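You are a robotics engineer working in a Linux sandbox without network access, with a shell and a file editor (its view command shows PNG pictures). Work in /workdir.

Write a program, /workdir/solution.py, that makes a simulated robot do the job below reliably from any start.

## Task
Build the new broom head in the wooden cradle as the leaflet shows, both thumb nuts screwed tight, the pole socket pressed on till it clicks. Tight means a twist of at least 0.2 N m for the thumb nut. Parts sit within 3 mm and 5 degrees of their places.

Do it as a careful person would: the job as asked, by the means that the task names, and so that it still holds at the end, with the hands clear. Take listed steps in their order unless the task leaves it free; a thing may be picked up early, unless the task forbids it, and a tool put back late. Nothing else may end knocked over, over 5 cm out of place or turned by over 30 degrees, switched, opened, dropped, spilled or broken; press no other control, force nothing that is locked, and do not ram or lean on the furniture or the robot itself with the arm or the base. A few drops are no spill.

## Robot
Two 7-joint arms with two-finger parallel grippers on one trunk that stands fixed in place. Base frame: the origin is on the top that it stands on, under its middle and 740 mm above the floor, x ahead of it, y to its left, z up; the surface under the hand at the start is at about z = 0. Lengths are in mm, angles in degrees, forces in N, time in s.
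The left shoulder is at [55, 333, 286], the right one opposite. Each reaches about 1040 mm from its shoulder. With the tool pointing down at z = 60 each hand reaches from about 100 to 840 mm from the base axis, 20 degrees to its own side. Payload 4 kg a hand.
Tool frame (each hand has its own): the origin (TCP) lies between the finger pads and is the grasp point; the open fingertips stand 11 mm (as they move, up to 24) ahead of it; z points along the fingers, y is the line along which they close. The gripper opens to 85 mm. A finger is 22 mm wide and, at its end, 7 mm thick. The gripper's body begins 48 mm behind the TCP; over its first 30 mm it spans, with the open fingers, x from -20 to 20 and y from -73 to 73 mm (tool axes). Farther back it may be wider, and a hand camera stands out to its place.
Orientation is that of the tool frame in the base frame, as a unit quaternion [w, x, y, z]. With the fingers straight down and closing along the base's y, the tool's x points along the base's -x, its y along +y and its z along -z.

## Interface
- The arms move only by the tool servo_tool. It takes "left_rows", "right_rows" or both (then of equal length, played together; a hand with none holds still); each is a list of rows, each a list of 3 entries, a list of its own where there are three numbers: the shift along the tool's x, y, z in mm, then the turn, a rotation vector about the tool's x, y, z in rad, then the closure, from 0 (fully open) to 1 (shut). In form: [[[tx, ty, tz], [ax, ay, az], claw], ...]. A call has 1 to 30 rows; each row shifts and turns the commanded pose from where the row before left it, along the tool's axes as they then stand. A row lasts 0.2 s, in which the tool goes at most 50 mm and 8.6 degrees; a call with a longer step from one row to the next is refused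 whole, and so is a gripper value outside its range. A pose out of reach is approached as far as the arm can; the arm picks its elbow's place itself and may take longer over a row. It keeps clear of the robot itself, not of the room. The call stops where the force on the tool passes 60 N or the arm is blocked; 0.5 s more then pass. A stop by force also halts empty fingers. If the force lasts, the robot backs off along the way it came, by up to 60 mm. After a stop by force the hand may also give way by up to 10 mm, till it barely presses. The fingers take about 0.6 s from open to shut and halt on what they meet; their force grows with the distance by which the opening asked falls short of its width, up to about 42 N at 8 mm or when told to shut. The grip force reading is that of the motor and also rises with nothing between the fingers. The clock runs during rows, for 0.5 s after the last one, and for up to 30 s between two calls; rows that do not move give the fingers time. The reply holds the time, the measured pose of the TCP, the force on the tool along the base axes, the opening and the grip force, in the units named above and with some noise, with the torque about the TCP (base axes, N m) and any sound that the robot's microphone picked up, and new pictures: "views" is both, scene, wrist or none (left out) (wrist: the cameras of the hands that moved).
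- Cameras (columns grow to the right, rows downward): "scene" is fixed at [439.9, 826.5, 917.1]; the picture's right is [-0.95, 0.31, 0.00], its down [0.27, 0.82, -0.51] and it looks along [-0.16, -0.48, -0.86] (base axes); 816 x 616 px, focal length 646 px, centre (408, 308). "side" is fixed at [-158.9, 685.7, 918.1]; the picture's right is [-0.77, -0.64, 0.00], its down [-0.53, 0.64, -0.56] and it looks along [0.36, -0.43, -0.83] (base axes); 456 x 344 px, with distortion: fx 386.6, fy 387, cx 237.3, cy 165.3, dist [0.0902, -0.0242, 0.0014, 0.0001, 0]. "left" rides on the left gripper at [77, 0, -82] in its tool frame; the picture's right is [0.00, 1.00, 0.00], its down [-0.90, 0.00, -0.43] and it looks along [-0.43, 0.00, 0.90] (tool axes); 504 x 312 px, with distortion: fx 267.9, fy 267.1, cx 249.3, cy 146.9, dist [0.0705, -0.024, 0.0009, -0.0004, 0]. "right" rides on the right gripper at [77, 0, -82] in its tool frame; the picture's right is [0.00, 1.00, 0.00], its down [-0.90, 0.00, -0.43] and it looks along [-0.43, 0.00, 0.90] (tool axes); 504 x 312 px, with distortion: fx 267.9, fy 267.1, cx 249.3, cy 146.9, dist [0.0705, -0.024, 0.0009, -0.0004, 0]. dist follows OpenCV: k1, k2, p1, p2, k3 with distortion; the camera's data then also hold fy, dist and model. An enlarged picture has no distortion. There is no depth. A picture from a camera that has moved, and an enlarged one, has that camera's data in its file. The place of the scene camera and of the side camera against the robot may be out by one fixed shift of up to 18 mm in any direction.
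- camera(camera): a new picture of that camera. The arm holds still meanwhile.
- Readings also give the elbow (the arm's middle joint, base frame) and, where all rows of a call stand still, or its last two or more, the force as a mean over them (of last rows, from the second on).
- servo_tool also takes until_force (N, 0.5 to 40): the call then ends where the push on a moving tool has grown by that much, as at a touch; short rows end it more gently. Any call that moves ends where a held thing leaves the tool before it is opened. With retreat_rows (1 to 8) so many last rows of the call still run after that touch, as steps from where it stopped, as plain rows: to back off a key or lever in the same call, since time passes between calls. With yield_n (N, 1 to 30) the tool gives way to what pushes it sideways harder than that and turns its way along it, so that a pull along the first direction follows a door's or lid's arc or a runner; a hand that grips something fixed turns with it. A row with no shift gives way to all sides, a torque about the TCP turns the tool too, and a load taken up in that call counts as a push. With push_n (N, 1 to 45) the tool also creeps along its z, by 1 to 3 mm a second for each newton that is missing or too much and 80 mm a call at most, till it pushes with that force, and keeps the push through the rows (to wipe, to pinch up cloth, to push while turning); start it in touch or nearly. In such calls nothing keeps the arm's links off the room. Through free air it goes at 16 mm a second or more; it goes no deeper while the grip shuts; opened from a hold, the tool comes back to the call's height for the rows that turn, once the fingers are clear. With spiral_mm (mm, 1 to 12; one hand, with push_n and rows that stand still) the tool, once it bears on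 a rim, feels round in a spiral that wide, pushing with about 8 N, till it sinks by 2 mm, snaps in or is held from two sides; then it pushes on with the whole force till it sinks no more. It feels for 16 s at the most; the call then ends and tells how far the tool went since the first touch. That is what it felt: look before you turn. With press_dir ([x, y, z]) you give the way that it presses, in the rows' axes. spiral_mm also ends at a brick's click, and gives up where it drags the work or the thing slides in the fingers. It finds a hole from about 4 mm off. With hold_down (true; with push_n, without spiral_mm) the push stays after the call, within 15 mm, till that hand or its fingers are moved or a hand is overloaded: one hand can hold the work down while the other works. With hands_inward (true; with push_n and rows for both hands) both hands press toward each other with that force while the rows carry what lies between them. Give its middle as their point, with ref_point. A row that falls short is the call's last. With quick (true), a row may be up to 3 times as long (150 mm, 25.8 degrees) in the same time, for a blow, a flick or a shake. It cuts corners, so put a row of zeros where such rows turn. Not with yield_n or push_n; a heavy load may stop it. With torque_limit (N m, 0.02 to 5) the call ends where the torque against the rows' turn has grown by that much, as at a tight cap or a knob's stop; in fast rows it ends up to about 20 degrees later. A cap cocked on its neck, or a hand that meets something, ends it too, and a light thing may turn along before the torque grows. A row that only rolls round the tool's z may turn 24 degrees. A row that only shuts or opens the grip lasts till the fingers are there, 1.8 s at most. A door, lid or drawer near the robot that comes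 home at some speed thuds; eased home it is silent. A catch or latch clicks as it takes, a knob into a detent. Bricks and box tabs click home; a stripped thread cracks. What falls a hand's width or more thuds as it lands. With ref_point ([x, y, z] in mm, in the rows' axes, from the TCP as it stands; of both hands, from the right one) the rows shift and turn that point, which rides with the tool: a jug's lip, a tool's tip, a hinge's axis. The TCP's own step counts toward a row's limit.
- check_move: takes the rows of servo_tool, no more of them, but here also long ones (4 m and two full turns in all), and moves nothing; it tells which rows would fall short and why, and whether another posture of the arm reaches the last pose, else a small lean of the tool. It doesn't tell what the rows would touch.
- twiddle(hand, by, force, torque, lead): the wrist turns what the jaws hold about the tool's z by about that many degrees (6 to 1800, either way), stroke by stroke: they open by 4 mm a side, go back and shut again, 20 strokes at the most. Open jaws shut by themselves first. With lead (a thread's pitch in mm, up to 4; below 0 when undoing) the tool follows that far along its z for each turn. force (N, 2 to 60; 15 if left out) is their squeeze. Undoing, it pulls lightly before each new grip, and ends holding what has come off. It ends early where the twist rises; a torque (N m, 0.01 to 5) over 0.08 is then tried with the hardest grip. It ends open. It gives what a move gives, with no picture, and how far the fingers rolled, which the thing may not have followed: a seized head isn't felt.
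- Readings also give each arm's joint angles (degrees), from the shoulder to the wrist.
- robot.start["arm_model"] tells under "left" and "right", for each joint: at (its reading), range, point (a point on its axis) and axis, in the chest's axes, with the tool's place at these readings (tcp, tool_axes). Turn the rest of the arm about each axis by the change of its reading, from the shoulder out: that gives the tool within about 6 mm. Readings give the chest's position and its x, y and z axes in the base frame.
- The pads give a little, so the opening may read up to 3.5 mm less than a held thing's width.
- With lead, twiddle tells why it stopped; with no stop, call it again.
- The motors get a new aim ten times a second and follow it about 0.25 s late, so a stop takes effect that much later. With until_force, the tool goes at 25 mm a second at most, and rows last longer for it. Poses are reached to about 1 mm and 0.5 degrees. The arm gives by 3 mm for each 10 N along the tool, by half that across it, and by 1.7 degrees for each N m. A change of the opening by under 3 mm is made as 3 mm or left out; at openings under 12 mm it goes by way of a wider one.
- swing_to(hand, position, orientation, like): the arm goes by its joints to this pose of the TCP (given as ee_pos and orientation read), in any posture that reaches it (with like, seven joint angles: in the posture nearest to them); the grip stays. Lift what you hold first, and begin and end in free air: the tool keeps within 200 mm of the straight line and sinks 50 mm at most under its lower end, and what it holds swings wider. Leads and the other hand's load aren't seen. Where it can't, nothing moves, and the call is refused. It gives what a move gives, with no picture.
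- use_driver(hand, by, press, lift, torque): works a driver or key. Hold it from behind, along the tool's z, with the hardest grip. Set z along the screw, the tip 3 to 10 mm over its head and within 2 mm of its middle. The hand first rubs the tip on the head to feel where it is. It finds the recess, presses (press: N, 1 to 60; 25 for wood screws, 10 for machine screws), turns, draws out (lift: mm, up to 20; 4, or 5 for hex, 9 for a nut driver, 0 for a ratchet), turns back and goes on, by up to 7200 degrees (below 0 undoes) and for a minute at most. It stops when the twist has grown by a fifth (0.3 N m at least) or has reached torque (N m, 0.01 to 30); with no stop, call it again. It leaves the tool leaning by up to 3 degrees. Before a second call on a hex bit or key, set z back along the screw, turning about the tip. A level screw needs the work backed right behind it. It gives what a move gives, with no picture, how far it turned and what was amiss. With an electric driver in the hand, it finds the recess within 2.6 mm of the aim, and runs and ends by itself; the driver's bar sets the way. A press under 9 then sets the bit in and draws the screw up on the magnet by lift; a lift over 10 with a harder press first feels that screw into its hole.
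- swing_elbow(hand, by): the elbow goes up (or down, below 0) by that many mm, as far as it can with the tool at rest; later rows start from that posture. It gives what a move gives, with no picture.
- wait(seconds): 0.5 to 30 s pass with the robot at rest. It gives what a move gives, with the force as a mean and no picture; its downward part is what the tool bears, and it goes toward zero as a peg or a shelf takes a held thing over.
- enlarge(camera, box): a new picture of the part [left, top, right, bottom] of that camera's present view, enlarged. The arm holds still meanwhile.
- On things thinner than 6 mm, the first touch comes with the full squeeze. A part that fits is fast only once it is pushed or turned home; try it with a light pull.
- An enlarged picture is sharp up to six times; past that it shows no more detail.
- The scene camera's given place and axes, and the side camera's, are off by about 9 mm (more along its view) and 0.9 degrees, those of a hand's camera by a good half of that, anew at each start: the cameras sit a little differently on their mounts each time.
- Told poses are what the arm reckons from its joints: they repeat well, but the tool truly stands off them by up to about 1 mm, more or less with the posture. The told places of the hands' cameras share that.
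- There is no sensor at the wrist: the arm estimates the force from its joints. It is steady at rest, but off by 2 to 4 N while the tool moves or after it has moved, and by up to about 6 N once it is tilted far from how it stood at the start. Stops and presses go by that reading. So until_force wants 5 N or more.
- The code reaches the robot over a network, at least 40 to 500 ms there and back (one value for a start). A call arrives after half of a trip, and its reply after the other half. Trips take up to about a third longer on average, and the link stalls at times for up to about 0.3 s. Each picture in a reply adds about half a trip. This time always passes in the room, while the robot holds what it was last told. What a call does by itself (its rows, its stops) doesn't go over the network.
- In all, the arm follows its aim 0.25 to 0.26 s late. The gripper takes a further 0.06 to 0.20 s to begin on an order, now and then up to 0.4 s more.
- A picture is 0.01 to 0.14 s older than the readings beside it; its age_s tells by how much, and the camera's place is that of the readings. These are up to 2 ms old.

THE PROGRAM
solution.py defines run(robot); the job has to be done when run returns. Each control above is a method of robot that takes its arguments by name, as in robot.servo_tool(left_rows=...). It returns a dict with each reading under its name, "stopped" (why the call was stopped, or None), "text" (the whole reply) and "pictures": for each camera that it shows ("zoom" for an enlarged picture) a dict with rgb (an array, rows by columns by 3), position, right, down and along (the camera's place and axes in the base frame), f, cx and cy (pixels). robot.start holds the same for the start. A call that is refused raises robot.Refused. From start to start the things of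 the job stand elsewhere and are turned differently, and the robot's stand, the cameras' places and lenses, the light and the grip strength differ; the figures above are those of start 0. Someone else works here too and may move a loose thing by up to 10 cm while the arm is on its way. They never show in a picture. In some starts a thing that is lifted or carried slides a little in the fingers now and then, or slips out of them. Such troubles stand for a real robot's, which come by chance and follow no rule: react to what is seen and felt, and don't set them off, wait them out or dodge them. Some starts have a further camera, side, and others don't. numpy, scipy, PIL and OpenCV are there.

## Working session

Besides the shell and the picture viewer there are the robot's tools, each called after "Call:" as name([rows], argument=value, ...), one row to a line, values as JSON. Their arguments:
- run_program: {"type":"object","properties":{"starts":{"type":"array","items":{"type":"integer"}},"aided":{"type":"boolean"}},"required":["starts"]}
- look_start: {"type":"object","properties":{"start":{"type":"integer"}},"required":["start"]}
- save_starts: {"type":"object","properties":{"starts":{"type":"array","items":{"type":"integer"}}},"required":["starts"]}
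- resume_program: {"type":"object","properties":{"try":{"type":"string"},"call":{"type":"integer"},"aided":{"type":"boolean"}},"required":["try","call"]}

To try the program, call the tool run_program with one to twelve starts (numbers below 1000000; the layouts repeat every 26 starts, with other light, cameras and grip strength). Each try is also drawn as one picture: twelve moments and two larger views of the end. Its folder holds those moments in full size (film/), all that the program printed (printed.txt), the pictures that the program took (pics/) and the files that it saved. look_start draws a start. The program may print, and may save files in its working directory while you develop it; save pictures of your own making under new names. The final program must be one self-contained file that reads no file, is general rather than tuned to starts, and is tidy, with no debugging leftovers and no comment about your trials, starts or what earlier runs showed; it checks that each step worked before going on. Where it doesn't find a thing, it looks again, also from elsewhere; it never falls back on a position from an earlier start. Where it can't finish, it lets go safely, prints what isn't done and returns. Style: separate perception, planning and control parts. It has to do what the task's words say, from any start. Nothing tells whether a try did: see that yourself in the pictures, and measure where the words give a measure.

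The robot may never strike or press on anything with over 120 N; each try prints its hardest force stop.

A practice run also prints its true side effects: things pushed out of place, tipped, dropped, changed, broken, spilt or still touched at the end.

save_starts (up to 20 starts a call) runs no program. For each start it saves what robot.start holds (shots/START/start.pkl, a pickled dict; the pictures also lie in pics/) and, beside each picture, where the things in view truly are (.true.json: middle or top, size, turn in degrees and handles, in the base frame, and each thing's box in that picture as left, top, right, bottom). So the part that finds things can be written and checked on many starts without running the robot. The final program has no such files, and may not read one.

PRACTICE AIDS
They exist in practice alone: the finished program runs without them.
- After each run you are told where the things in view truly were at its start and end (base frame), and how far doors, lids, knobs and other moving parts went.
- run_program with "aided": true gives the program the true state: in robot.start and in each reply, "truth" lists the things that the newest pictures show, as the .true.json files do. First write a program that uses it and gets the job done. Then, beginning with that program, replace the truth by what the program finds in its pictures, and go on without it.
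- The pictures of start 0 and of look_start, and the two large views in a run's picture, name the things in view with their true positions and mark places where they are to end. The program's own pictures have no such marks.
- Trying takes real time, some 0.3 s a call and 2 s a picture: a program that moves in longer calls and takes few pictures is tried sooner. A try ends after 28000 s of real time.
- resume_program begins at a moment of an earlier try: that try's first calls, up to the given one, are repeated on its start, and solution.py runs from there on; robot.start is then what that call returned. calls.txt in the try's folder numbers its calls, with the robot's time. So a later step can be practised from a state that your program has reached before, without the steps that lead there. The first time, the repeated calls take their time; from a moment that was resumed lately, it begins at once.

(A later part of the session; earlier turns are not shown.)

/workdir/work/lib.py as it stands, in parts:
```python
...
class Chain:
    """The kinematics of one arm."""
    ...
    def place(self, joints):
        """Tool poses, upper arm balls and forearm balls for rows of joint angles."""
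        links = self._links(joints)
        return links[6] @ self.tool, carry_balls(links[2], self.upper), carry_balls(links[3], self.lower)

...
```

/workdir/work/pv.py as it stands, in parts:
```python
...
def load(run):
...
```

```bash
cd /workdir/work; python3 - <<'E'
import pickle,numpy as np
rows=pickle.load(open('sw_035.pkl','rb'))+pickle.load(open('sw_036.pkl','rb'))
import lib
L,S=pickle.load(open('../runs/036_start287/log.pkl','rb'));st=L[0][2]
ch={h:lib.Chain(st,h) for h in lib.HANDS}
print(ch['left'].limits, st['arm_model']['left']['range'])
e=[]
for r in rows:
    a=ch[r[2]].place(r[4])[1][0,-1,:3];b=ch[r[2]].place(r[5])[1][0,-1,:3]
    e.append(np.linalg.norm(a-b))
e=np.array(e);print(len(e),np.histogram(e,[0,5,10,15,20,30,50,100,1000])[0])
for r,x in zip(rows,e):
    if x>22 or r[4][1]<-27: print(r[0][-3:],r[1],r[2][0],*(a.round().astype(int) for a in r[3:6]),int(x))
E
```

```text
[[-175.  175.]
 [ -56.  126.]
 [-175.  175.]
 [   2.  145.]
 [-175.  175.]
 [-117.  117.]
 [-175.  175.]] [[-175.0, 175.0], [-126.0, 126.0], [-175.0, 175.0], [2.0, 145.0], [-175.0, 175.0], [-117.0, 117.0], [-175.0, 175.0]]
3419 [3137  254   17    3    0    0    0    8]
275 5 l [-12 -18 -24  93  -1  80  41] [-20 -28 -30 107   5  73  19] [-21 -28 -30 107   5  73  19] 2
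275 10 r [  0 -25   0  75   0  60   0] [-15 -31 -30 116 -23  54  17] [-14 -30 -30 116 -22  54  15] 4
275 12 r [-14 -30 -30 116 -22  54  15] [-21 -28 -30 107   5  73  19] [-21 -28 -30 107   5  73  19] 0
275 176 r [ 11  25   0  89 -19  82 -46] [ -7 -37  -7 109 -23  82 -52] [ -6 -37  -6 109 -23  81 -52] 2
275 177 r [ -6 -37  -6 109 -23  81 -52] [ -21 -108  -20  138  -39   91  -67] [   8  -82  -58  138  -27   60 -111] 274
275 180 r [   8  -82  -58  138  -27   60 -111] [  4 -54 -29 106 -14  60 -55] [  3 -54 -28 106 -14  60 -54] 2
275 311 r [  1 -25   0  75   0  60   0] [ 32 -34  10  98 -18  66 -44] [ 31 -34  10  98 -18  66 -43] 4
275 601 l [ 77  66  -2  46  12  37 -40] [ 72  47 -16  64  62  69   4] [ 74  65  -5  45  13  45 -30] 132
276 11 r [  0 -25   0  75   0  60   0] [-15 -30 -30 116 -23  54  17] [-14 -30 -30 116 -22  54  16] 3
276 13 r [-14 -30 -30 116 -22  54  16] [-20 -28 -30 107   5  73  19] [-21 -29 -30 107   4  73  20] 4
276 138 l [ 46  -4 -16  97   7  76 -38] [ -3 -40 -20 134  17  43 -56] [ -4 -40 -20 134  16  43 -54] 4
276 143 r [  0 -25   0  75   0  60   0] [-15 -30 -30 116 -23  54  17] [-14 -30 -30 116 -22  54  16] 2
276 145 r [-14 -30 -30 116 -22  54  16] [-20 -28 -30 107   5  73  19] [-21 -28 -30 107   4  73  20] 3
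276 153 r [  34   12  -12   88  -29   78 -102] [-117  -51  -50   90  -38  109  -98] [-115  -50  -51   91  -37  108  -99] 9
276 223 l [-28 -17  11 104 -37  89 -15] [ 31 -54 -10 124  -1  56  61] [ 32 -54 -10 124   0  56  61] 5
276 348 l [-49 -23 -31 115 -36  84 -62] [-127  -67  -70  123  -60   93 -107] [-127  -66  -71  123  -60   92 -108] 7
276 360 l [-129  -72  -79  128  -70   87 -104] [-66 -32 -40 118 -57  80 -87] [-64 -31 -39 118 -56  78 -88] 12
276 557 r [ -4  -5  -9 118 -30  50 -33] [-13 -40 -70 110 -38  61 -85] [-13 -41 -70 110 -39  61 -84] 3
277 9 r [  0 -25   0  75   0  60   0] [-15 -30 -30 116 -23  54  17] [-14 -30 -30 116 -22  54  16] 4
277 11 r [-14 -30 -30 116 -22  54  16] [-21 -28 -30 107   5  73  19] [-21 -28 -30 107   5  73  20] 2
277 33 l [ 27   8   0 130   0  42 -72] [-74 -33 -13 117 -27  97 -79] [-75 -33 -13 117 -27  97 -78] 3
277 34 l [-75 -33 -13 117 -27  97 -78] [-97 -73 -40 121 -47 107 -78] [-96 -71 -41 121 -47 105 -79] 12
277 39 l [ 21  16 -11 120   7  56  98] [ 79 -33  15 126  28  81  88] [ 77 -33  14 126  28  80  89] 6
277 40 l [ 77 -33  14 126  28  80  89] [137 -82  40 131  49 107  78] [135 -81  42 131  50 105  80] 14
277 42 l [135 -81  42 131  50 105  80] [ 86 -38  26 129  17  75  32] [ 84 -38  25 129  16  75  34] 11
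277 233 l [  0 -25   0  75   0  60   0] [-18 -59   0 117 -22  72 -47] [-19 -60   0 117 -22  72 -47] 3
277 397 l [  0 -25   0  75   0  60   0] [  7 -53  10 119 -18  66 -39] [  6 -53  10 119 -19  66 -38] 5
278 5 l [  9  14 -10  73 -14 100 135] [-20 -28 -30 107   5  73  19] [-20 -28 -30 107   5  74  19] 3
278 10 r [  0 -25   0  75   0  60   0] [-15 -31 -30 116 -23  54  17] [-14 -30 -30 116 -22  54  16] 3
278 12 r [-14 -30 -30 116 -22  54  16] [-21 -28 -30 107   5  73  19] [-20 -28 -30 107   5  73  20] 0
278 90 l [ -8   9  13 104 -31  62  -2] [-86 -49 -45  90 -32 107 -69] [-85 -48 -46  90 -31 106 -70] 6
278 91 l [-85 -48 -46  90 -31 106 -70] [-89 -74 -30 118 -49 103 -65] [-87 -73 -32 118 -48 101 -67] 12
278 93 l [-87 -73 -32 118 -48 101 -67] [-86 -52 -22 114 -47  93 -63] [-88 -53 -22 114 -48  94 -62] 11
278 153 l [ 36  -4 -25  97   6  76 -37] [ -2 -40 -20 134  18  43 -57] [ -3 -40 -20 134  17  43 -56] 4
278 166 r [ 38  -4 -23  97   6  75 -38] [ -2 -40 -20 134  18  43 -57] [ -3 -40 -20 134  17  43 -56] 4
278 231 l [ 36  -4 -25  97   6  75 -37] [ -2 -40 -20 134  18  43 -57] [ -3 -40 -20 134  17  43 -55] 5
278 244 r [ 38  -4 -23  97   6  76 -37] [ -2 -40 -20 134  18  43 -57] [ -2 -40 -20 134  17  43 -56] 2
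278 325 l [ 46  -4 -16  97   6  76 -38] [ -2 -40 -20 134  18  43 -57] [ -3 -40 -20 134  17  43 -56] 5
278 338 r [ 38  -3 -23  97   6  76 -38] [ -2 -40 -20 134  18  43 -57] [ -3 -40 -20 134  17  43 -55] 4
278 376 r [  0 -25   0  75   0  60   0] [ 50 -56 -10 123  20  41 -28] [ 50 -56 -10 123  20  41 -28] 3
278 398 l [  0  -7  11  74 -39  98 -32] [  2 -65 -30 115 -14  49 -16] [ 22 -52 -42 115  22  51 -54] 157
278 401 l [ 22 -52 -42 115  22  51 -54] [ 13 -29   0 104 -31  67 -89] [ 14 -29   0 105 -31  67 -89] 3
278 565 r [  1 -25   0  75   0  60   0] [ 30 -34  10  99 -19  66 -41] [ 29 -34  10  99 -20  66 -40] 5
278 787 r [ 10  11   2  93  -8  82 -47] [-41 -31 -20 124 -20  85 -94] [-41 -31 -20 124 -20  85 -95] 1
278 860 l [ 36  -4 -25  97   6  76 -37] [ -2 -40 -20 134  18  43 -57] [ -3 -40 -20 134  17  43 -55] 3
278 873 r [ 36  -4 -25  97   6  75 -37] [ -2 -40 -20 134  18  43 -57] [ -3 -40 -20 134  17  43 -56] 4
278 913 l [ 38  -4 -23  97   6  75 -38] [ -2 -40 -20 134  18  43 -57] [ -3 -40 -20 134  17  43 -55] 4
278 926 r [ 36  -4 -25  97   6  75 -37] [ -2 -40 -20 134  18  43 -57] [ -2 -40 -20 134  17  43 -56] 1
278 1015 l [ 36  -4 -25  97   6  76 -37] [ -2 -40 -20 134  18  43 -57] [ -3 -40 -20 134  16  43 -55] 3
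278 1028 r [ 36  -4 -25  97   5  75 -36] [ -2 -40 -20 134  18  43 -57] [ -3 -40 -20 134  17  43 -55] 3
278 1066 l [ 36  -4 -25  97   6  75 -37] [ -2 -40 -20 134  18  43 -57] [ -3 -40 -20 134  17  43 -56] 5
278 1079 r [ 36  -4 -26  97   6  76 -37] [ -2 -40 -20 134  18  43 -57] [ -3 -40 -20 134  17  43 -55] 4
278 1102 l [ 36  -3 -25  97   6  76 -37] [ -2 -40 -20 134  18  43 -57] [ -3 -40 -20 134  16  43 -55] 4
278 1115 r [ 38  -4 -23  97   6  75 -37] [ -2 -40 -20 134  18  43 -57] [ -2 -40 -20 134  17  43 -55] 2
278 1134 l [ 38  -4 -23  97   6  76 -37] [ -2 -40 -20 134  18  43 -57] [ -3 -40 -20 134  17  43 -56] 5
278 1147 r [ 37  -4 -24  97   6  75 -37] [ -2 -40 -20 134  18  43 -57] [ -3 -40 -20 134  17  43 -55] 4
278 1179 l [ 36  -4 -25  97   6  76 -37] [ -2 -40 -20 134  18  43 -57] [ -2 -40 -20 134  17  43 -55] 2
278 1192 r [ 36  -4 -25  97   6  75 -37] [ -2 -40 -20 134  18  43 -57] [ -3 -40 -20 134  16  43 -55] 5
278 1281 l [ 37  -4 -24  97   6  76 -37] [ -2 -40 -20 134  18  43 -57] [ -3 -40 -20 134  17  43 -55] 4
278 1294 r [ 36  -4 -25  97   6  75 -37] [ -2 -40 -20 134  18  43 -57] [ -3 -40 -20 134  17  43 -56] 4
278 1344 l [ 36  -4 -25  97   6  76 -37] [ -2 -40 -20 134  18  43 -57] [ -2 -40 -20 134  17  43 -56] 2
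278 1357 r [ 36  -4 -25  97   6  76 -37] [ -2 -40 -20 134  18  43 -57] [ -3 -40 -20 134  17  43 -56] 4
278 1385 l [ 36  -4 -25  97   6  75 -37] [ -2 -40 -20 134  18  43 -57] [ -3 -40 -20 134  17  43 -55] 2
278 1398 r [ 36  -4 -25  97   6  76 -37] [ -2 -40 -20 134  18  43 -57] [ -2 -40 -20 134  17  43 -56] 1
279 5 l [-12 -19 -24  93  -1  80  41] [-21 -28 -30 107   5  73  19] [-20 -28 -30 107   5  73  19] 0
279 10 r [ -1 -25   0  75  -1  60   0] [-15 -31 -30 116 -23  54  17] [-14 -30 -30 116 -22  54  16] 4
279 12 r [-14 -30 -30 116 -22  54  16] [-21 -28 -30 107   5  73  19] [-21 -28 -30 107   5  73  20] 2
279 150 l [  0 -25   0  75   0  60   0] [  0 -37  10  97 -38  86 -21] [  1 -37  10  97 -38  85 -21] 4
279 153 l [  1 -37  10  97 -38  85 -21] [ 23 -37 -40  86   6  76  36] [ 23 -37 -40  86   6  76  36] 1
289 5 l [  2  14 -20  73 -12  99 133] [-21 -28 -30 107   5  73  19] [-20 -28 -30 107   5  74  19] 2
289 171 l [  0 -25   0  75   0  60   0] [-20 -60   0 117 -23  73 -46] [-20 -60   0 117 -24  73 -46] 3
289 218 r [  6  26   0  88 -18  84 -41] [ -6 -32 -11  98  15  80 -27] [ -6 -32 -11  98  14  79 -26] 1
289 219 r [ -6 -32 -11  98  14  79 -26] [ 10 -75 -36 120 -10  75 -33] [  9 -75 -36 120 -10  75 -33] 1
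289 220 r [  9 -75 -36 120 -10  75 -33] [  25 -118  -60  142  -35   71  -38] [ 32 -89 -89 142 -17  51 -78] 213
289 223 r [ 32 -89 -89 142 -17  51 -78] [ 41 -59 -31 125 -14  79 -43] [ 40 -59 -30 125 -15  79 -42] 5
289 288 r [  0  24   0  91 -16  84 -36] [ -7 -28  -5  87  -6  64 -39] [ -7 -28  -5  87  -6  63 -39] 1
289 289 r [ -7 -28  -5  87  -6  63 -39] [ -21 -108  -30  129  -31   98  -89] [  -2  -89  -57  128  -24   80 -120] 192
289 292 r [  -2  -89  -57  128  -24   80 -120] [  2 -45 -18  84  -5  77 -33] [  2 -45 -18  84  -5  77 -33] 0
289 412 r [  1 -25   0  75   0  60   0] [ 32 -60 -10 112  -6  51  -4] [ 32 -60 -10 113  -6  51  -4] 2
289 415 r [ 32 -60 -10 113  -6  51  -4] [ 99 -37  27  80  31  80 -12] [ 96 -36  28  80  28  78  -9] 17
289 416 r [ 96 -36  28  80  28  78  -9] [135 -55  30  63  37 102 -55] [108 -35  69  64 -10  94 -19] 197
289 419 r [108 -35  69  64 -10  94 -19] [162 -79  40  61  28 106  72] [  6  20 -34  62 -24 103  83] 426
289 470 r [  0 -25   0  75   0  60   0] [ 16 -57   0 118 -31  49  28] [ 17 -57   0 118 -30  49  27] 5
289 587 r [ 16  22  -2  85  28  75 -11] [ 67 -45  40 128  40  66  56] [ 65 -44  40 128  39  65  58] 10
289 677 r [ 29  -1  -4 107   9  78  65] [ 51 -66  30 127  20  89 108] [ 52 -67  30 127  20  89 107] 6
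286 11 r [  0 -25   0  75   0  60   0] [-15 -30 -30 116 -23  54  17] [-15 -30 -30 116 -22  54  16] 3
286 13 r [-15 -30 -30 116 -22  54  16] [-21 -28 -30 107   5  73  19] [-21 -29 -30 107   4  73  20] 3
286 40 l [  4  12 -10 126  11  52 114] [113 -44  70 132  48  83 114] [113 -43  70 132  48  83 114] 2
286 168 l [-27 -16  11 104 -37  88 -15] [ 12 -46 -40 115   6  58  27] [ 12 -46 -40 115   6  58  27] 0
286 518 l [ 38  -4 -22  97   6  76 -37] [ -2 -40 -20 134  17  43 -56] [ -3 -40 -20 134  17  43 -55] 5
286 523 r [  0 -25   0  75   0  60   0] [-15 -30 -30 116 -23  54  17] [-14 -30 -30 116 -22  54  16] 3
286 525 r [-14 -30 -30 116 -22  54  16] [-21 -28 -30 107   5  73  19] [-21 -28 -30 107   5  73  19] 1
286 533 r [-10  -2 -25  97 -35 109 -93] [-107  -41  -60   90  -29  100 -112] [-107  -40  -61   90  -29  100 -113] 4
286 535 r [-107  -40  -61   90  -29  100 -113] [-83 -33 -59  95 -21  94 -86] [-83 -33 -58  95 -21  94 -85] 0
286 571 l [ 36  -3 -25  97   6  76 -37] [ -2 -40 -20 134  17  43 -56] [ -3 -40 -20 134  16  43 -55] 4
286 576 r [  0 -25   0  75   0  60   0] [-15 -30 -30 116 -23  54  17] [-14 -30 -30 116 -22  54  16] 3
286 578 r [-14 -30 -30 116 -22  54  16] [-21 -28 -30 107   5  73  19] [-21 -28 -30 107   4  73  20] 2
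286 586 r [  4  15 -37 108  51  86 -65] [ -2 -40 -20 134  18  43 -57] [ -3 -40 -20 134  17  43 -56] 5
286 624 l [ 36  -4 -25  97   6  76 -37] [ -2 -40 -20 134  17  43 -56] [ -3 -40 -20 134  16  43 -55] 5
286 629 r [  0 -25   0  75   0  60   0] [-15 -30 -30 116 -23  54  17] [-15 -30 -30 116 -22  54  16] 3
286 631 r [-15 -30 -30 116 -22  54  16] [-21 -28 -30 107   5  73  19] [-21 -28 -30 107   5  73  20] 2
286 639 r [ 20   7 -12  79 -13  95 -82] [-107  -41  -60   90  -29  100 -112] [-107  -40  -60   90  -29  100 -113] 3
286 676 l [ 36  -4 -25  97   6  75 -37] [ -2 -40 -20 134  17  43 -56] [ -3 -40 -20 134  17  43 -55] 3
286 681 r [  0 -25   0  75  -1  60   0] [-15 -30 -30 116 -23  54  17] [-14 -30 -29 116 -22  54  16] 4
286 683 r [-14 -30 -29 116 -22  54  16] [-21 -28 -30 107   5  73  19] [-21 -28 -30 107   4  73  20] 3
286 692 r [-25  -6 -27  81 -23 104 -72] [-107  -41  -60   90  -29  100 -112] [-107  -40  -60   90  -29  100 -113] 3
286 732 l [ 36  -4 -26  97   6  75 -37] [ -2 -40 -20 134  17  43 -56] [ -3 -40 -20 134  16  43 -55] 3
286 737 r [  0 -25   0  75   0  60   0] [-15 -30 -30 116 -23  54  17] [-14 -30 -30 116 -22  54  16] 4
286 739 r [-14 -30 -30 116 -22  54  16] [-21 -28 -30 107   5  73  19] [-21 -28 -30 107   5  73  19] 1
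286 747 r [ 10   4 -22  90  11 105 -92] [-107  -41  -60   90  -29  100 -112] [-107  -41  -60   90  -29  100 -113] 2
286 749 r [-107  -41  -60   90  -29  100 -113] [-67 -30 -52  93 -24  90 -92] [-68 -30 -53  93 -24  91 -92] 0
286 785 l [ 36  -4 -25  97   6  75 -37] [ -2 -40 -20 134  17  43 -56] [ -3 -40 -20 134  16  43 -55] 4
286 790 r [  0 -25   0  75   0  60   0] [-15 -30 -30 116 -23  54  17] [-14 -30 -30 116 -22  54  16] 3
286 792 r [-14 -30 -30 116 -22  54  16] [-21 -28 -30 107   5  73  19] [-22 -28 -30 107   4  74  20] 3
286 800 r [-45  -5 -60  59  -2 108 -80] [-107  -41  -60   90  -29  100 -112] [-107  -41  -60   90  -29  100 -112] 0
286 841 l [ 36  -4 -25  97   6  76 -37] [ -2 -40 -20 134  17  43 -56] [ -3 -40 -20 134  16  43 -55] 5
286 846 r [  0 -25   0  75   0  60   0] [-15 -30 -30 116 -23  54  17] [-14 -30 -30 116 -22  54  16] 4
286 848 r [-14 -30 -30 116 -22  54  16] [-21 -28 -30 107   5  73  19] [-21 -28 -30 107   5  73  19] 0
286 856 r [  14    9  -10   91    0   99 -100] [-107  -41  -60   90  -29  100 -112] [-107  -41  -60   90  -29  100 -112] 1
286 894 l [ 36  -4 -25  97   6  76 -37] [ -2 -40 -20 134  17  43 -56] [ -3 -40 -20 134  17  43 -56] 3
286 899 r [  0 -25   0  75   0  60   0] [-15 -30 -30 116 -23  54  17] [-14 -30 -30 116 -22  54  16] 3
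286 901 r [-14 -30 -30 116 -22  54  16] [-21 -28 -30 107   5  73  19] [-21 -28 -30 107   4  73  20] 2
286 909 r [ 40   9   4  64   3  85 -78] [-107  -41  -60   90  -29  100 -112] [-107  -40  -60   90  -29  100 -113] 5
286 949 l [ 36  -4 -25  97   6  75 -37] [ -2 -40 -20 134  17  43 -56] [ -3 -40 -20 134  16  43 -55] 4
286 954 r [  1 -25   0  75   0  60   0] [-15 -30 -30 116 -23  54  17] [-14 -30 -29 116 -22  54  16] 4
286 956 r [-14 -30 -29 116 -22  54  16] [-21 -28 -30 107   5  73  19] [-22 -28 -30 107   4  73  20] 3
286 964 r [-20  -3 -37  80   3 101 -88] [-107  -41  -60   90  -29  100 -112] [-107  -40  -60   90  -29  100 -113] 3
286 999 l [ 36  -3 -25  97   6  76 -38] [ -2 -40 -20 134  17  43 -56] [ -3 -40 -20 134  16  43 -55] 5
286 1004 r [  0 -25   0  75   0  60   0] [-15 -30 -30 116 -23  54  17] [-14 -30 -30 116 -22  54  16] 3
286 1006 r [-14 -30 -30 116 -22  54  16] [-21 -28 -30 107   5  73  19] [-21 -28 -30 107   5  73  20] 3
286 1014 r [ 23   6 -25  98   7  79 -78] [-107  -41  -60   90  -29  100 -112] [-107  -41  -60   90  -29  100 -112] 0
286 1016 r [-107  -41  -60   90  -29  100 -112] [-78 -32 -50  85 -23  90 -79] [-78 -32 -51  84 -22  90 -80] 5
286 1053 l [ 36  -3 -25  97   6  76 -37] [ -2 -40 -20 134  17  43 -56] [ -2 -40 -20 134  17  43 -56] 1
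286 1058 r [  0 -25   0  75   0  60   0] [-15 -30 -30 116 -23  54  17] [-14 -30 -30 116 -22  54  16] 3
286 1060 r [-14 -30 -30 116 -22  54  16] [-21 -28 -30 107   5  73  19] [-21 -28 -30 107   5  74  20] 2
286 1068 r [  9   6 -24  92   7  81 -97] [-107  -41  -60   90  -29  100 -112] [-107  -41  -60   90  -29  100 -112] 1
286 1070 r [-107  -41  -60   90  -29  100 -112] [-50 -29 -46 100  -7  98 -49] [-49 -28 -46 100  -7  98 -50] 3
286 1106 l [ 36  -4 -25  97   6  75 -37] [ -2 -40 -20 134  17  43 -56] [ -3 -40 -20 134  16  43 -55] 4
286 1111 r [  0 -25   0  75   0  60   0] [-15 -30 -30 116 -23  54  17] [-15 -30 -30 116 -22  54  16] 3
286 1113 r [-15 -30 -30 116 -22  54  16] [-21 -28 -30 107   5  73  19] [-21 -28 -30 107   5  73  20] 1
286 1121 r [ 31   6 -21 108  10  83 -88] [-107  -41  -60   90  -29  100 -112] [-107  -40  -60   90  -29  100 -112] 3
286 1159 l [ 38  -4 -23  97   6  76 -37] [ -2 -40 -20 134  17  43 -56] [ -3 -40 -20 134  16  43 -55] 3
286 1164 r [  0 -25   0  74   0  60   0] [-15 -30 -30 116 -23  54  17] [-14 -30 -30 116 -22  54  16] 4
286 1166 r [-14 -30 -30 116 -22  54  16] [-21 -28 -30 107   5  73  19] [-21 -28 -30 107   5  73  20] 1
286 1174 r [ 40  10 -10  84  14  90 -74] [-107  -41  -60   90  -29  100 -112] [-108  -41  -60   90  -29  100 -112] 1
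286 1176 r [-108  -41  -60   90  -29  100 -112] [-64 -31 -50  95 -16  90 -64] [-63 -31 -50  95 -16  90 -64] 4
286 1213 l [ 36  -4 -25  97   6  76 -37] [ -2 -40 -20 134  17  43 -56] [ -3 -40 -20 134  17  43 -56] 4
286 1218 r [  0 -25   0  75   0  60   0] [-15 -30 -30 116 -23  54  17] [-16 -31 -30 116 -23  55  18] 3
286 1220 r [-16 -31 -30 116 -23  55  18] [-21 -28 -30 107   5  73  19] [-20 -28 -29 107   5  73  19] 2
286 1228 r [-11  -3 -30  85  -2  86 -79] [-107  -41  -60   90  -29  100 -112] [-107  -41  -60   90  -29  100 -112] 0
286 1266 l [ 36  -4 -25  97   5  76 -37] [ -2 -40 -20 134  17  43 -56] [ -3 -40 -20 134  17  43 -55] 4
286 1271 r [ -1 -25   0  75   0  60   0] [-15 -30 -30 116 -23  54  17] [-14 -30 -30 116 -22  54  16] 6
286 1273 r [-14 -30 -30 116 -22  54  16] [-21 -28 -30 107   5  73  19] [-21 -28 -30 107   5  73  19] 0
286 1281 r [ 42  12  -6  79  11 100 -79] [-107  -41  -60   90  -29  100 -112] [-107  -41  -60   90  -29  100 -112] 1
286 1283 r [-107  -41  -60   90  -29  100 -112] [-59 -30 -46  98 -10  92 -49] [-57 -29 -46  98  -9  92 -51] 8
286 1321 l [ 36  -3 -25  97   6  76 -37] [ -2 -40 -20 134  17  43 -56] [ -3 -40 -20 134  17  43 -55] 3
286 1326 r [  0 -25   0  75   0  60   0] [-15 -30 -30 116 -23  54  17] [-14 -30 -30 116 -22  54  16] 4
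286 1328 r [-14 -30 -30 116 -22  54  16] [-21 -28 -30 107   5  73  19] [-21 -28 -30 107   5  73  20] 0
286 1337 r [ -9  -5 -14 111 -31 102 -77] [-107  -41  -60   90  -29  100 -112] [-107  -40  -60   90  -29  100 -113] 3
286 1376 l [ 36  -4 -25  97   6  76 -37] [ -2 -40 -20 134  17  43 -56] [ -3 -40 -20 134  17  43 -56] 5
286 1381 r [  0 -25   0  75   0  60   0] [-15 -30 -30 116 -23  54  17] [-14 -30 -30 116 -22  54  16] 4
286 1383 r [-14 -30 -30 116 -22  54  16] [-21 -28 -30 107   5  73  19] [-21 -28 -30 107   5  73  20] 2
286 1391 r [  29    6  -17   97   22   85 -105] [-107  -41  -60   90  -29  100 -112] [-107  -41  -60   90  -29  100 -112] 0
286 1428 l [ 36  -4 -25  97   6  75 -37] [ -2 -40 -20 134  17  43 -56] [ -3 -40 -20 134  17  43 -56] 4
286 1433 r [  0 -25   0  75  -1  60   0] [-15 -30 -30 116 -23  54  17] [-14 -30 -30 116 -22  54  16] 4
286 1435 r [-14 -30 -30 116 -22  54  16] [-21 -28 -30 107   5  73  19] [-21 -28 -30 107   4  73  20] 2
286 1444 r [-55 -18 -36  84 -26  97 -97] [-107  -41  -60   90  -29  100 -112] [-107  -41  -60   90  -29  100 -112] 1
286 1483 l [ 36  -4 -25  97   6  75 -37] [ -2 -40 -20 134  17  43 -56] [ -2 -40 -20 134  17  43 -56] 0
286 1488 r [  1 -25   0  75   0  60   0] [-15 -30 -30 116 -23  54  17] [-14 -30 -29 116 -22  54  16] 4
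286 1490 r [-14 -30 -29 116 -22  54  16] [-21 -28 -30 107   5  73  19] [-21 -28 -30 107   5  73  20] 0
286 1498 r [ 17   6  -2  80 -15 106 -74] [-107  -41  -60   90  -29  100 -112] [-107  -41  -60   90  -29  100 -112] 2
286 1536 l [ 36  -3 -25  97   6  76 -37] [ -2 -40 -20 134  17  43 -56] [ -3 -40 -20 134  17  43 -55] 1
286 1541 r [ -1 -25   0  75  -1  60   0] [-15 -30 -30 116 -23  54  17] [-14 -30 -30 116 -22  54  16] 4
286 1543 r [-14 -30 -30 116 -22  54  16] [-21 -28 -30 107   5  73  19] [-21 -28 -30 107   5  73  20] 2
286 1551 r [-13  -2 -36 122  26  38 -65] [ -2 -40 -20 134  18  43 -57] [ -3 -40 -20 134  17  43 -55] 5
286 1590 l [ 36  -4 -25  97   6  75 -37] [ -2 -40 -20 134  17  43 -56] [ -3 -40 -19 134  16  43 -55] 3
286 1595 r [  0 -25   0  75   0  60   0] [-15 -30 -30 116 -23  54  17] [-14 -30 -30 116 -22  54  16] 5
286 1597 r [-14 -30 -30 116 -22  54  16] [-21 -28 -30 107   5  73  19] [-20 -28 -30 107   5  73  20] 1
286 1605 r [ 26   7  -2  89   0 100 -79] [-107  -41  -60   90  -29  100 -112] [-107  -40  -60   90  -29  100 -113] 4
286 1607 r [-107  -40  -60   90  -29  100 -113] [-70 -37 -52  93 -19  97 -72] [-69 -36 -53  93 -18  97 -73] 7
287 5 l [  9  14 -10  73 -15 100 136] [-20 -28 -30 107   5  73  19] [-20 -28 -30 107   5  74  19] 1
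288 11 r [  0 -25   0  75   0  60   0] [-15 -31 -30 116 -23  54  17] [-14 -30 -30 116 -22  54  15] 4
288 13 r [-14 -30 -30 116 -22  54  15] [-21 -28 -30 107   5  73  19] [-21 -28 -30 107   5  73  19] 1
288 40 l [  3  12 -11 127  11  52 113] [112 -43  70 132  48  83 114] [112 -43  70 132  48  82 115] 4
288 165 l [ 36  -4 -25  97   6  75 -37] [ -2 -40 -20 134  17  43 -56] [ -3 -40 -20 134  16  43 -54] 5
288 170 r [  1 -25   0  75   0  60   0] [-15 -31 -30 116 -23  54  17] [-14 -30 -30 116 -22  54  16] 5
288 172 r [-14 -30 -30 116 -22  54  16] [-21 -28 -30 107   5  73  19] [-21 -28 -30 107   5  73  19] 0
288 180 r [ 23   6 -18  89  19  67 -89] [-107  -41  -60   90  -29  100 -112] [-107  -40  -60   90  -29  100 -113] 2
290 11 r [  0 -25   0  75   0  60   1] [-15 -30 -30 116 -23  54  17] [-14 -30 -30 116 -22  54  15] 3
290 13 r [-14 -30 -30 116 -22  54  15] [-21 -28 -30 107   5  73  19] [-20 -28 -30 107   5  73  20] 0
290 444 l [-32 -18  10  99 -38  95 -16] [ -8 -31 -15 104 -14  80   4] [ -8 -32 -15 104 -14  80   4] 0
290 445 l [ -8 -32 -15 104 -14  80   4] [ 16 -45 -40 110  10  66  24] [ 16 -45 -40 110  10  66  23] 1
290 458 r [  4   1  -5 109  60 -40  -6] [ -5 -38 -20  81  42  22  36] [ 29 -28 -23  82  86  45  13] 153
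292 5 l [ 10  13  -8  73 -15  99 136] [-20 -28 -30 107   5  73  19] [-20 -28 -30 107   5  73  19] 1
292 10 r [  1 -25   0  75   1  60  -1] [-15 -31 -30 116 -23  54  17] [-14 -30 -30 116 -22  54  16] 3
292 12 r [-14 -30 -30 116 -22  54  16] [-21 -28 -30 107   5  73  19] [-21 -28 -30 107   5  73  20] 1
292 399 l [ 38  -4 -23  97   6  75 -37] [ -2 -40 -20 134  18  43 -57] [ -3 -40 -20 134  17  43 -56] 5
292 412 r [ 36  -4 -26  97   6  76 -37] [ -2 -40 -20 134  17  43 -56] [ -3 -40 -20 134  16  43 -55] 3
296 10 r [  0 -25   0  75   0  60   0] [-15 -30 -30 116 -23  54  17] [-14 -30 -30 116 -22  54  16] 4
296 12 r [-14 -30 -30 116 -22  54  16] [-20 -28 -30 107   5  73  19] [-21 -28 -30 107   5  73  20] 3
296 235 l [ -6 -24  21 106 -31  83 -27] [ 24 -36   0 114  -5  72   0] [ 23 -36   0 114  -6  72   0] 2
296 236 l [ 23 -36   0 114  -6  72   0] [ 53 -48 -20 122  20  62  27] [ 52 -48 -20 122  19  62  28] 1
296 440 l [ 36  -4 -25  97   6  76 -37] [ -2 -40 -20 134  17  43 -56] [ -3 -40 -20 134  16  43 -55] 5
296 445 r [  0 -25   0  75   0  60   0] [-15 -30 -30 116 -23  54  17] [-14 -30 -30 115 -22  54  15] 3
296 447 r [-14 -30 -30 115 -22  54  15] [-20 -28 -30 107   5  73  19] [-21 -28 -30 107   5  73  19] 2
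296 455 r [ 11   5 -25 137  19  31 -65] [ -2 -40 -20 134  18  43 -57] [ -3 -40 -20 134  17  43 -56] 4
296 492 l [ 36  -4 -25  97   6  75 -37] [ -2 -40 -20 134  17  43 -56] [ -2 -40 -20 134  17  43 -56] 0
296 497 r [  0 -25   0  75   0  60   0] [-15 -30 -30 116 -23  54  17] [-14 -30 -30 116 -22  54  15] 3
296 499 r [-14 -30 -30 116 -22  54  15] [-20 -28 -30 107   5  73  19] [-21 -28 -30 107   5  73  19] 1
296 507 r [  0  -8 -19 137  26  15 -68] [ -2 -40 -20 134  18  43 -57] [ -3 -40 -20 134  17  43 -56] 6
296 554 l [ 36  -4 -25  97   6  75 -37] [ -2 -40 -20 134  17  43 -56] [ -3 -40 -19 134  17  43 -55] 1
296 559 r [  0 -25   0  75   0  60   0] [-15 -30 -30 116 -23  54  17] [-14 -30 -30 116 -22  54  16] 3
296 561 r [-14 -30 -30 116 -22  54  16] [-20 -28 -30 107   5  73  19] [-21 -28 -30 107   5  73  20] 0
296 568 r [  5   7   2 112 -24  39  -6] [ -2 -40 -20 134  18  43 -57] [ -2 -40 -20 134  17  43 -56] 4
296 595 l [ 36  -4 -25  97   6  75 -37] [ -2 -40 -20 134  17  43 -56] [ -3 -40 -20 134  16  43 -55] 3
296 600 r [  0 -25   0  75   0  60   0] [-15 -30 -30 116 -23  54  17] [-14 -30 -30 115 -22  54  15] 3
296 602 r [-14 -30 -30 115 -22  54  15] [-20 -28 -30 107   5  73  19] [-21 -28 -30 107   4  73  20] 2
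296 610 r [  5  -2   3 110  -9  48 -22] [ -3 -45   0 138  -4  37   5] [ -3 -45   0 138  -3  37   4] 3
296 728 l [-17 -20  10 102 -35  86 -26] [ 19 -27   0 104 -10  79  20] [ 19 -27   0 104 -10  79  20] 2
296 729 l [ 19 -27   0 104 -10  79  20] [ 56 -34 -10 106  16  72  66] [ 55 -34 -10 106  15  72  67] 4
```

```bash
cd /workdir/work; awk -F'[][]' '$2>=480 && $2<=545' ../runs/036_start286/notes.txt | cut -c1-220; python3 - <<'E'
import pickle,numpy as np
L,S=pickle.load(open('../runs/036_start286/log.pkl','rb'))
last=None
for i,(n,k,o) in enumerate(L):
    for t in o.get('truth',[]):
        if t['name']=='pole socket' and t['centre']!=last: last=t['centre'];print(i,t)
print(S[500]['room'])
E
tail -5 ../runs/036_start286/printed.txt
```

```text
[481]    888s/892 servo r [476.9, -78.8, 169.5] w 85.3 j7 18.3 F[0.5, 1.8, -0.2] M[-0.25, 0.03, -0.16]   heard: thud
[482] DROPPED at [476.9 -78.8 169.4]
[482] bring TROUBLE the part slipped out of the fingers
[482] let_go 1
[489] examine cover r True sup 0.69 mid [299.6 308.4 108.8] moved [-4.2  1.1  0.2  0.4  0.  -0.8]
[501] make_sure [ 681.9 -150.   151. ] -> None
[508] make_sure [700.5 -84.  137.6] -> None
[541] make_sure [ 173.9 -427.    18. ] -> None
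[544] make_sure [ 253.6 -418.5   13.7] -> None
0 {'name': 'pole socket', 'centre': [531.0, 53.0, 15.0], 'size': [30.0, 30.0, 60.0], 'yaw': -27.0, 'tilt': 93, 'foot_top_z': [-2.0, 31.0]}
477 {'name': 'pole socket', 'centre': [531.0, 52.0, 15.0], 'size': [30.0, 30.0, 60.0], 'yaw': -16.0, 'tilt': 93, 'foot_top_z': [-2.0, 32.0]}
478 {'name': 'pole socket', 'centre': [531.0, 52.0, 51.0], 'size': [30.0, 30.0, 60.0], 'yaw': -17.0, 'tilt': 93, 'foot_top_z': [34.0, 67.0]}
479 {'name': 'pole socket', 'centre': [530.0, 52.0, 55.0], 'size': [30.0, 30.0, 60.0], 'yaw': -16.0, 'tilt': 93, 'foot_top_z': [38.0, 72.0]}
480 {'name': 'pole socket', 'centre': [480.0, -89.0, 150.0], 'size': [30.0, 30.0, 60.0], 'yaw': -145.0, 'tilt': 100, 'foot_top_z': [128.0, 171.0]}
481 {'name': 'pole socket', 'centre': [492.0, -70.0, 30.0], 'size': [30.0, 30.0, 60.0], 'yaw': -76.0, 'tilt': 179, 'foot_top_z': [0.0, 61.0]}
(np.float64(930.0), -415.0, np.float64(715.0), 0.0)
{'nut': [None, (0.7057292168829588, 0)], 'frame': [(0.5500147168528817, -15)], 'socket': [(0.5363056271063107, -15)], 'strip': [(0.13136620272738933, 0)]}
Stopped because no socket was found that a hand can take. Not done: socket.
too many troubles
```

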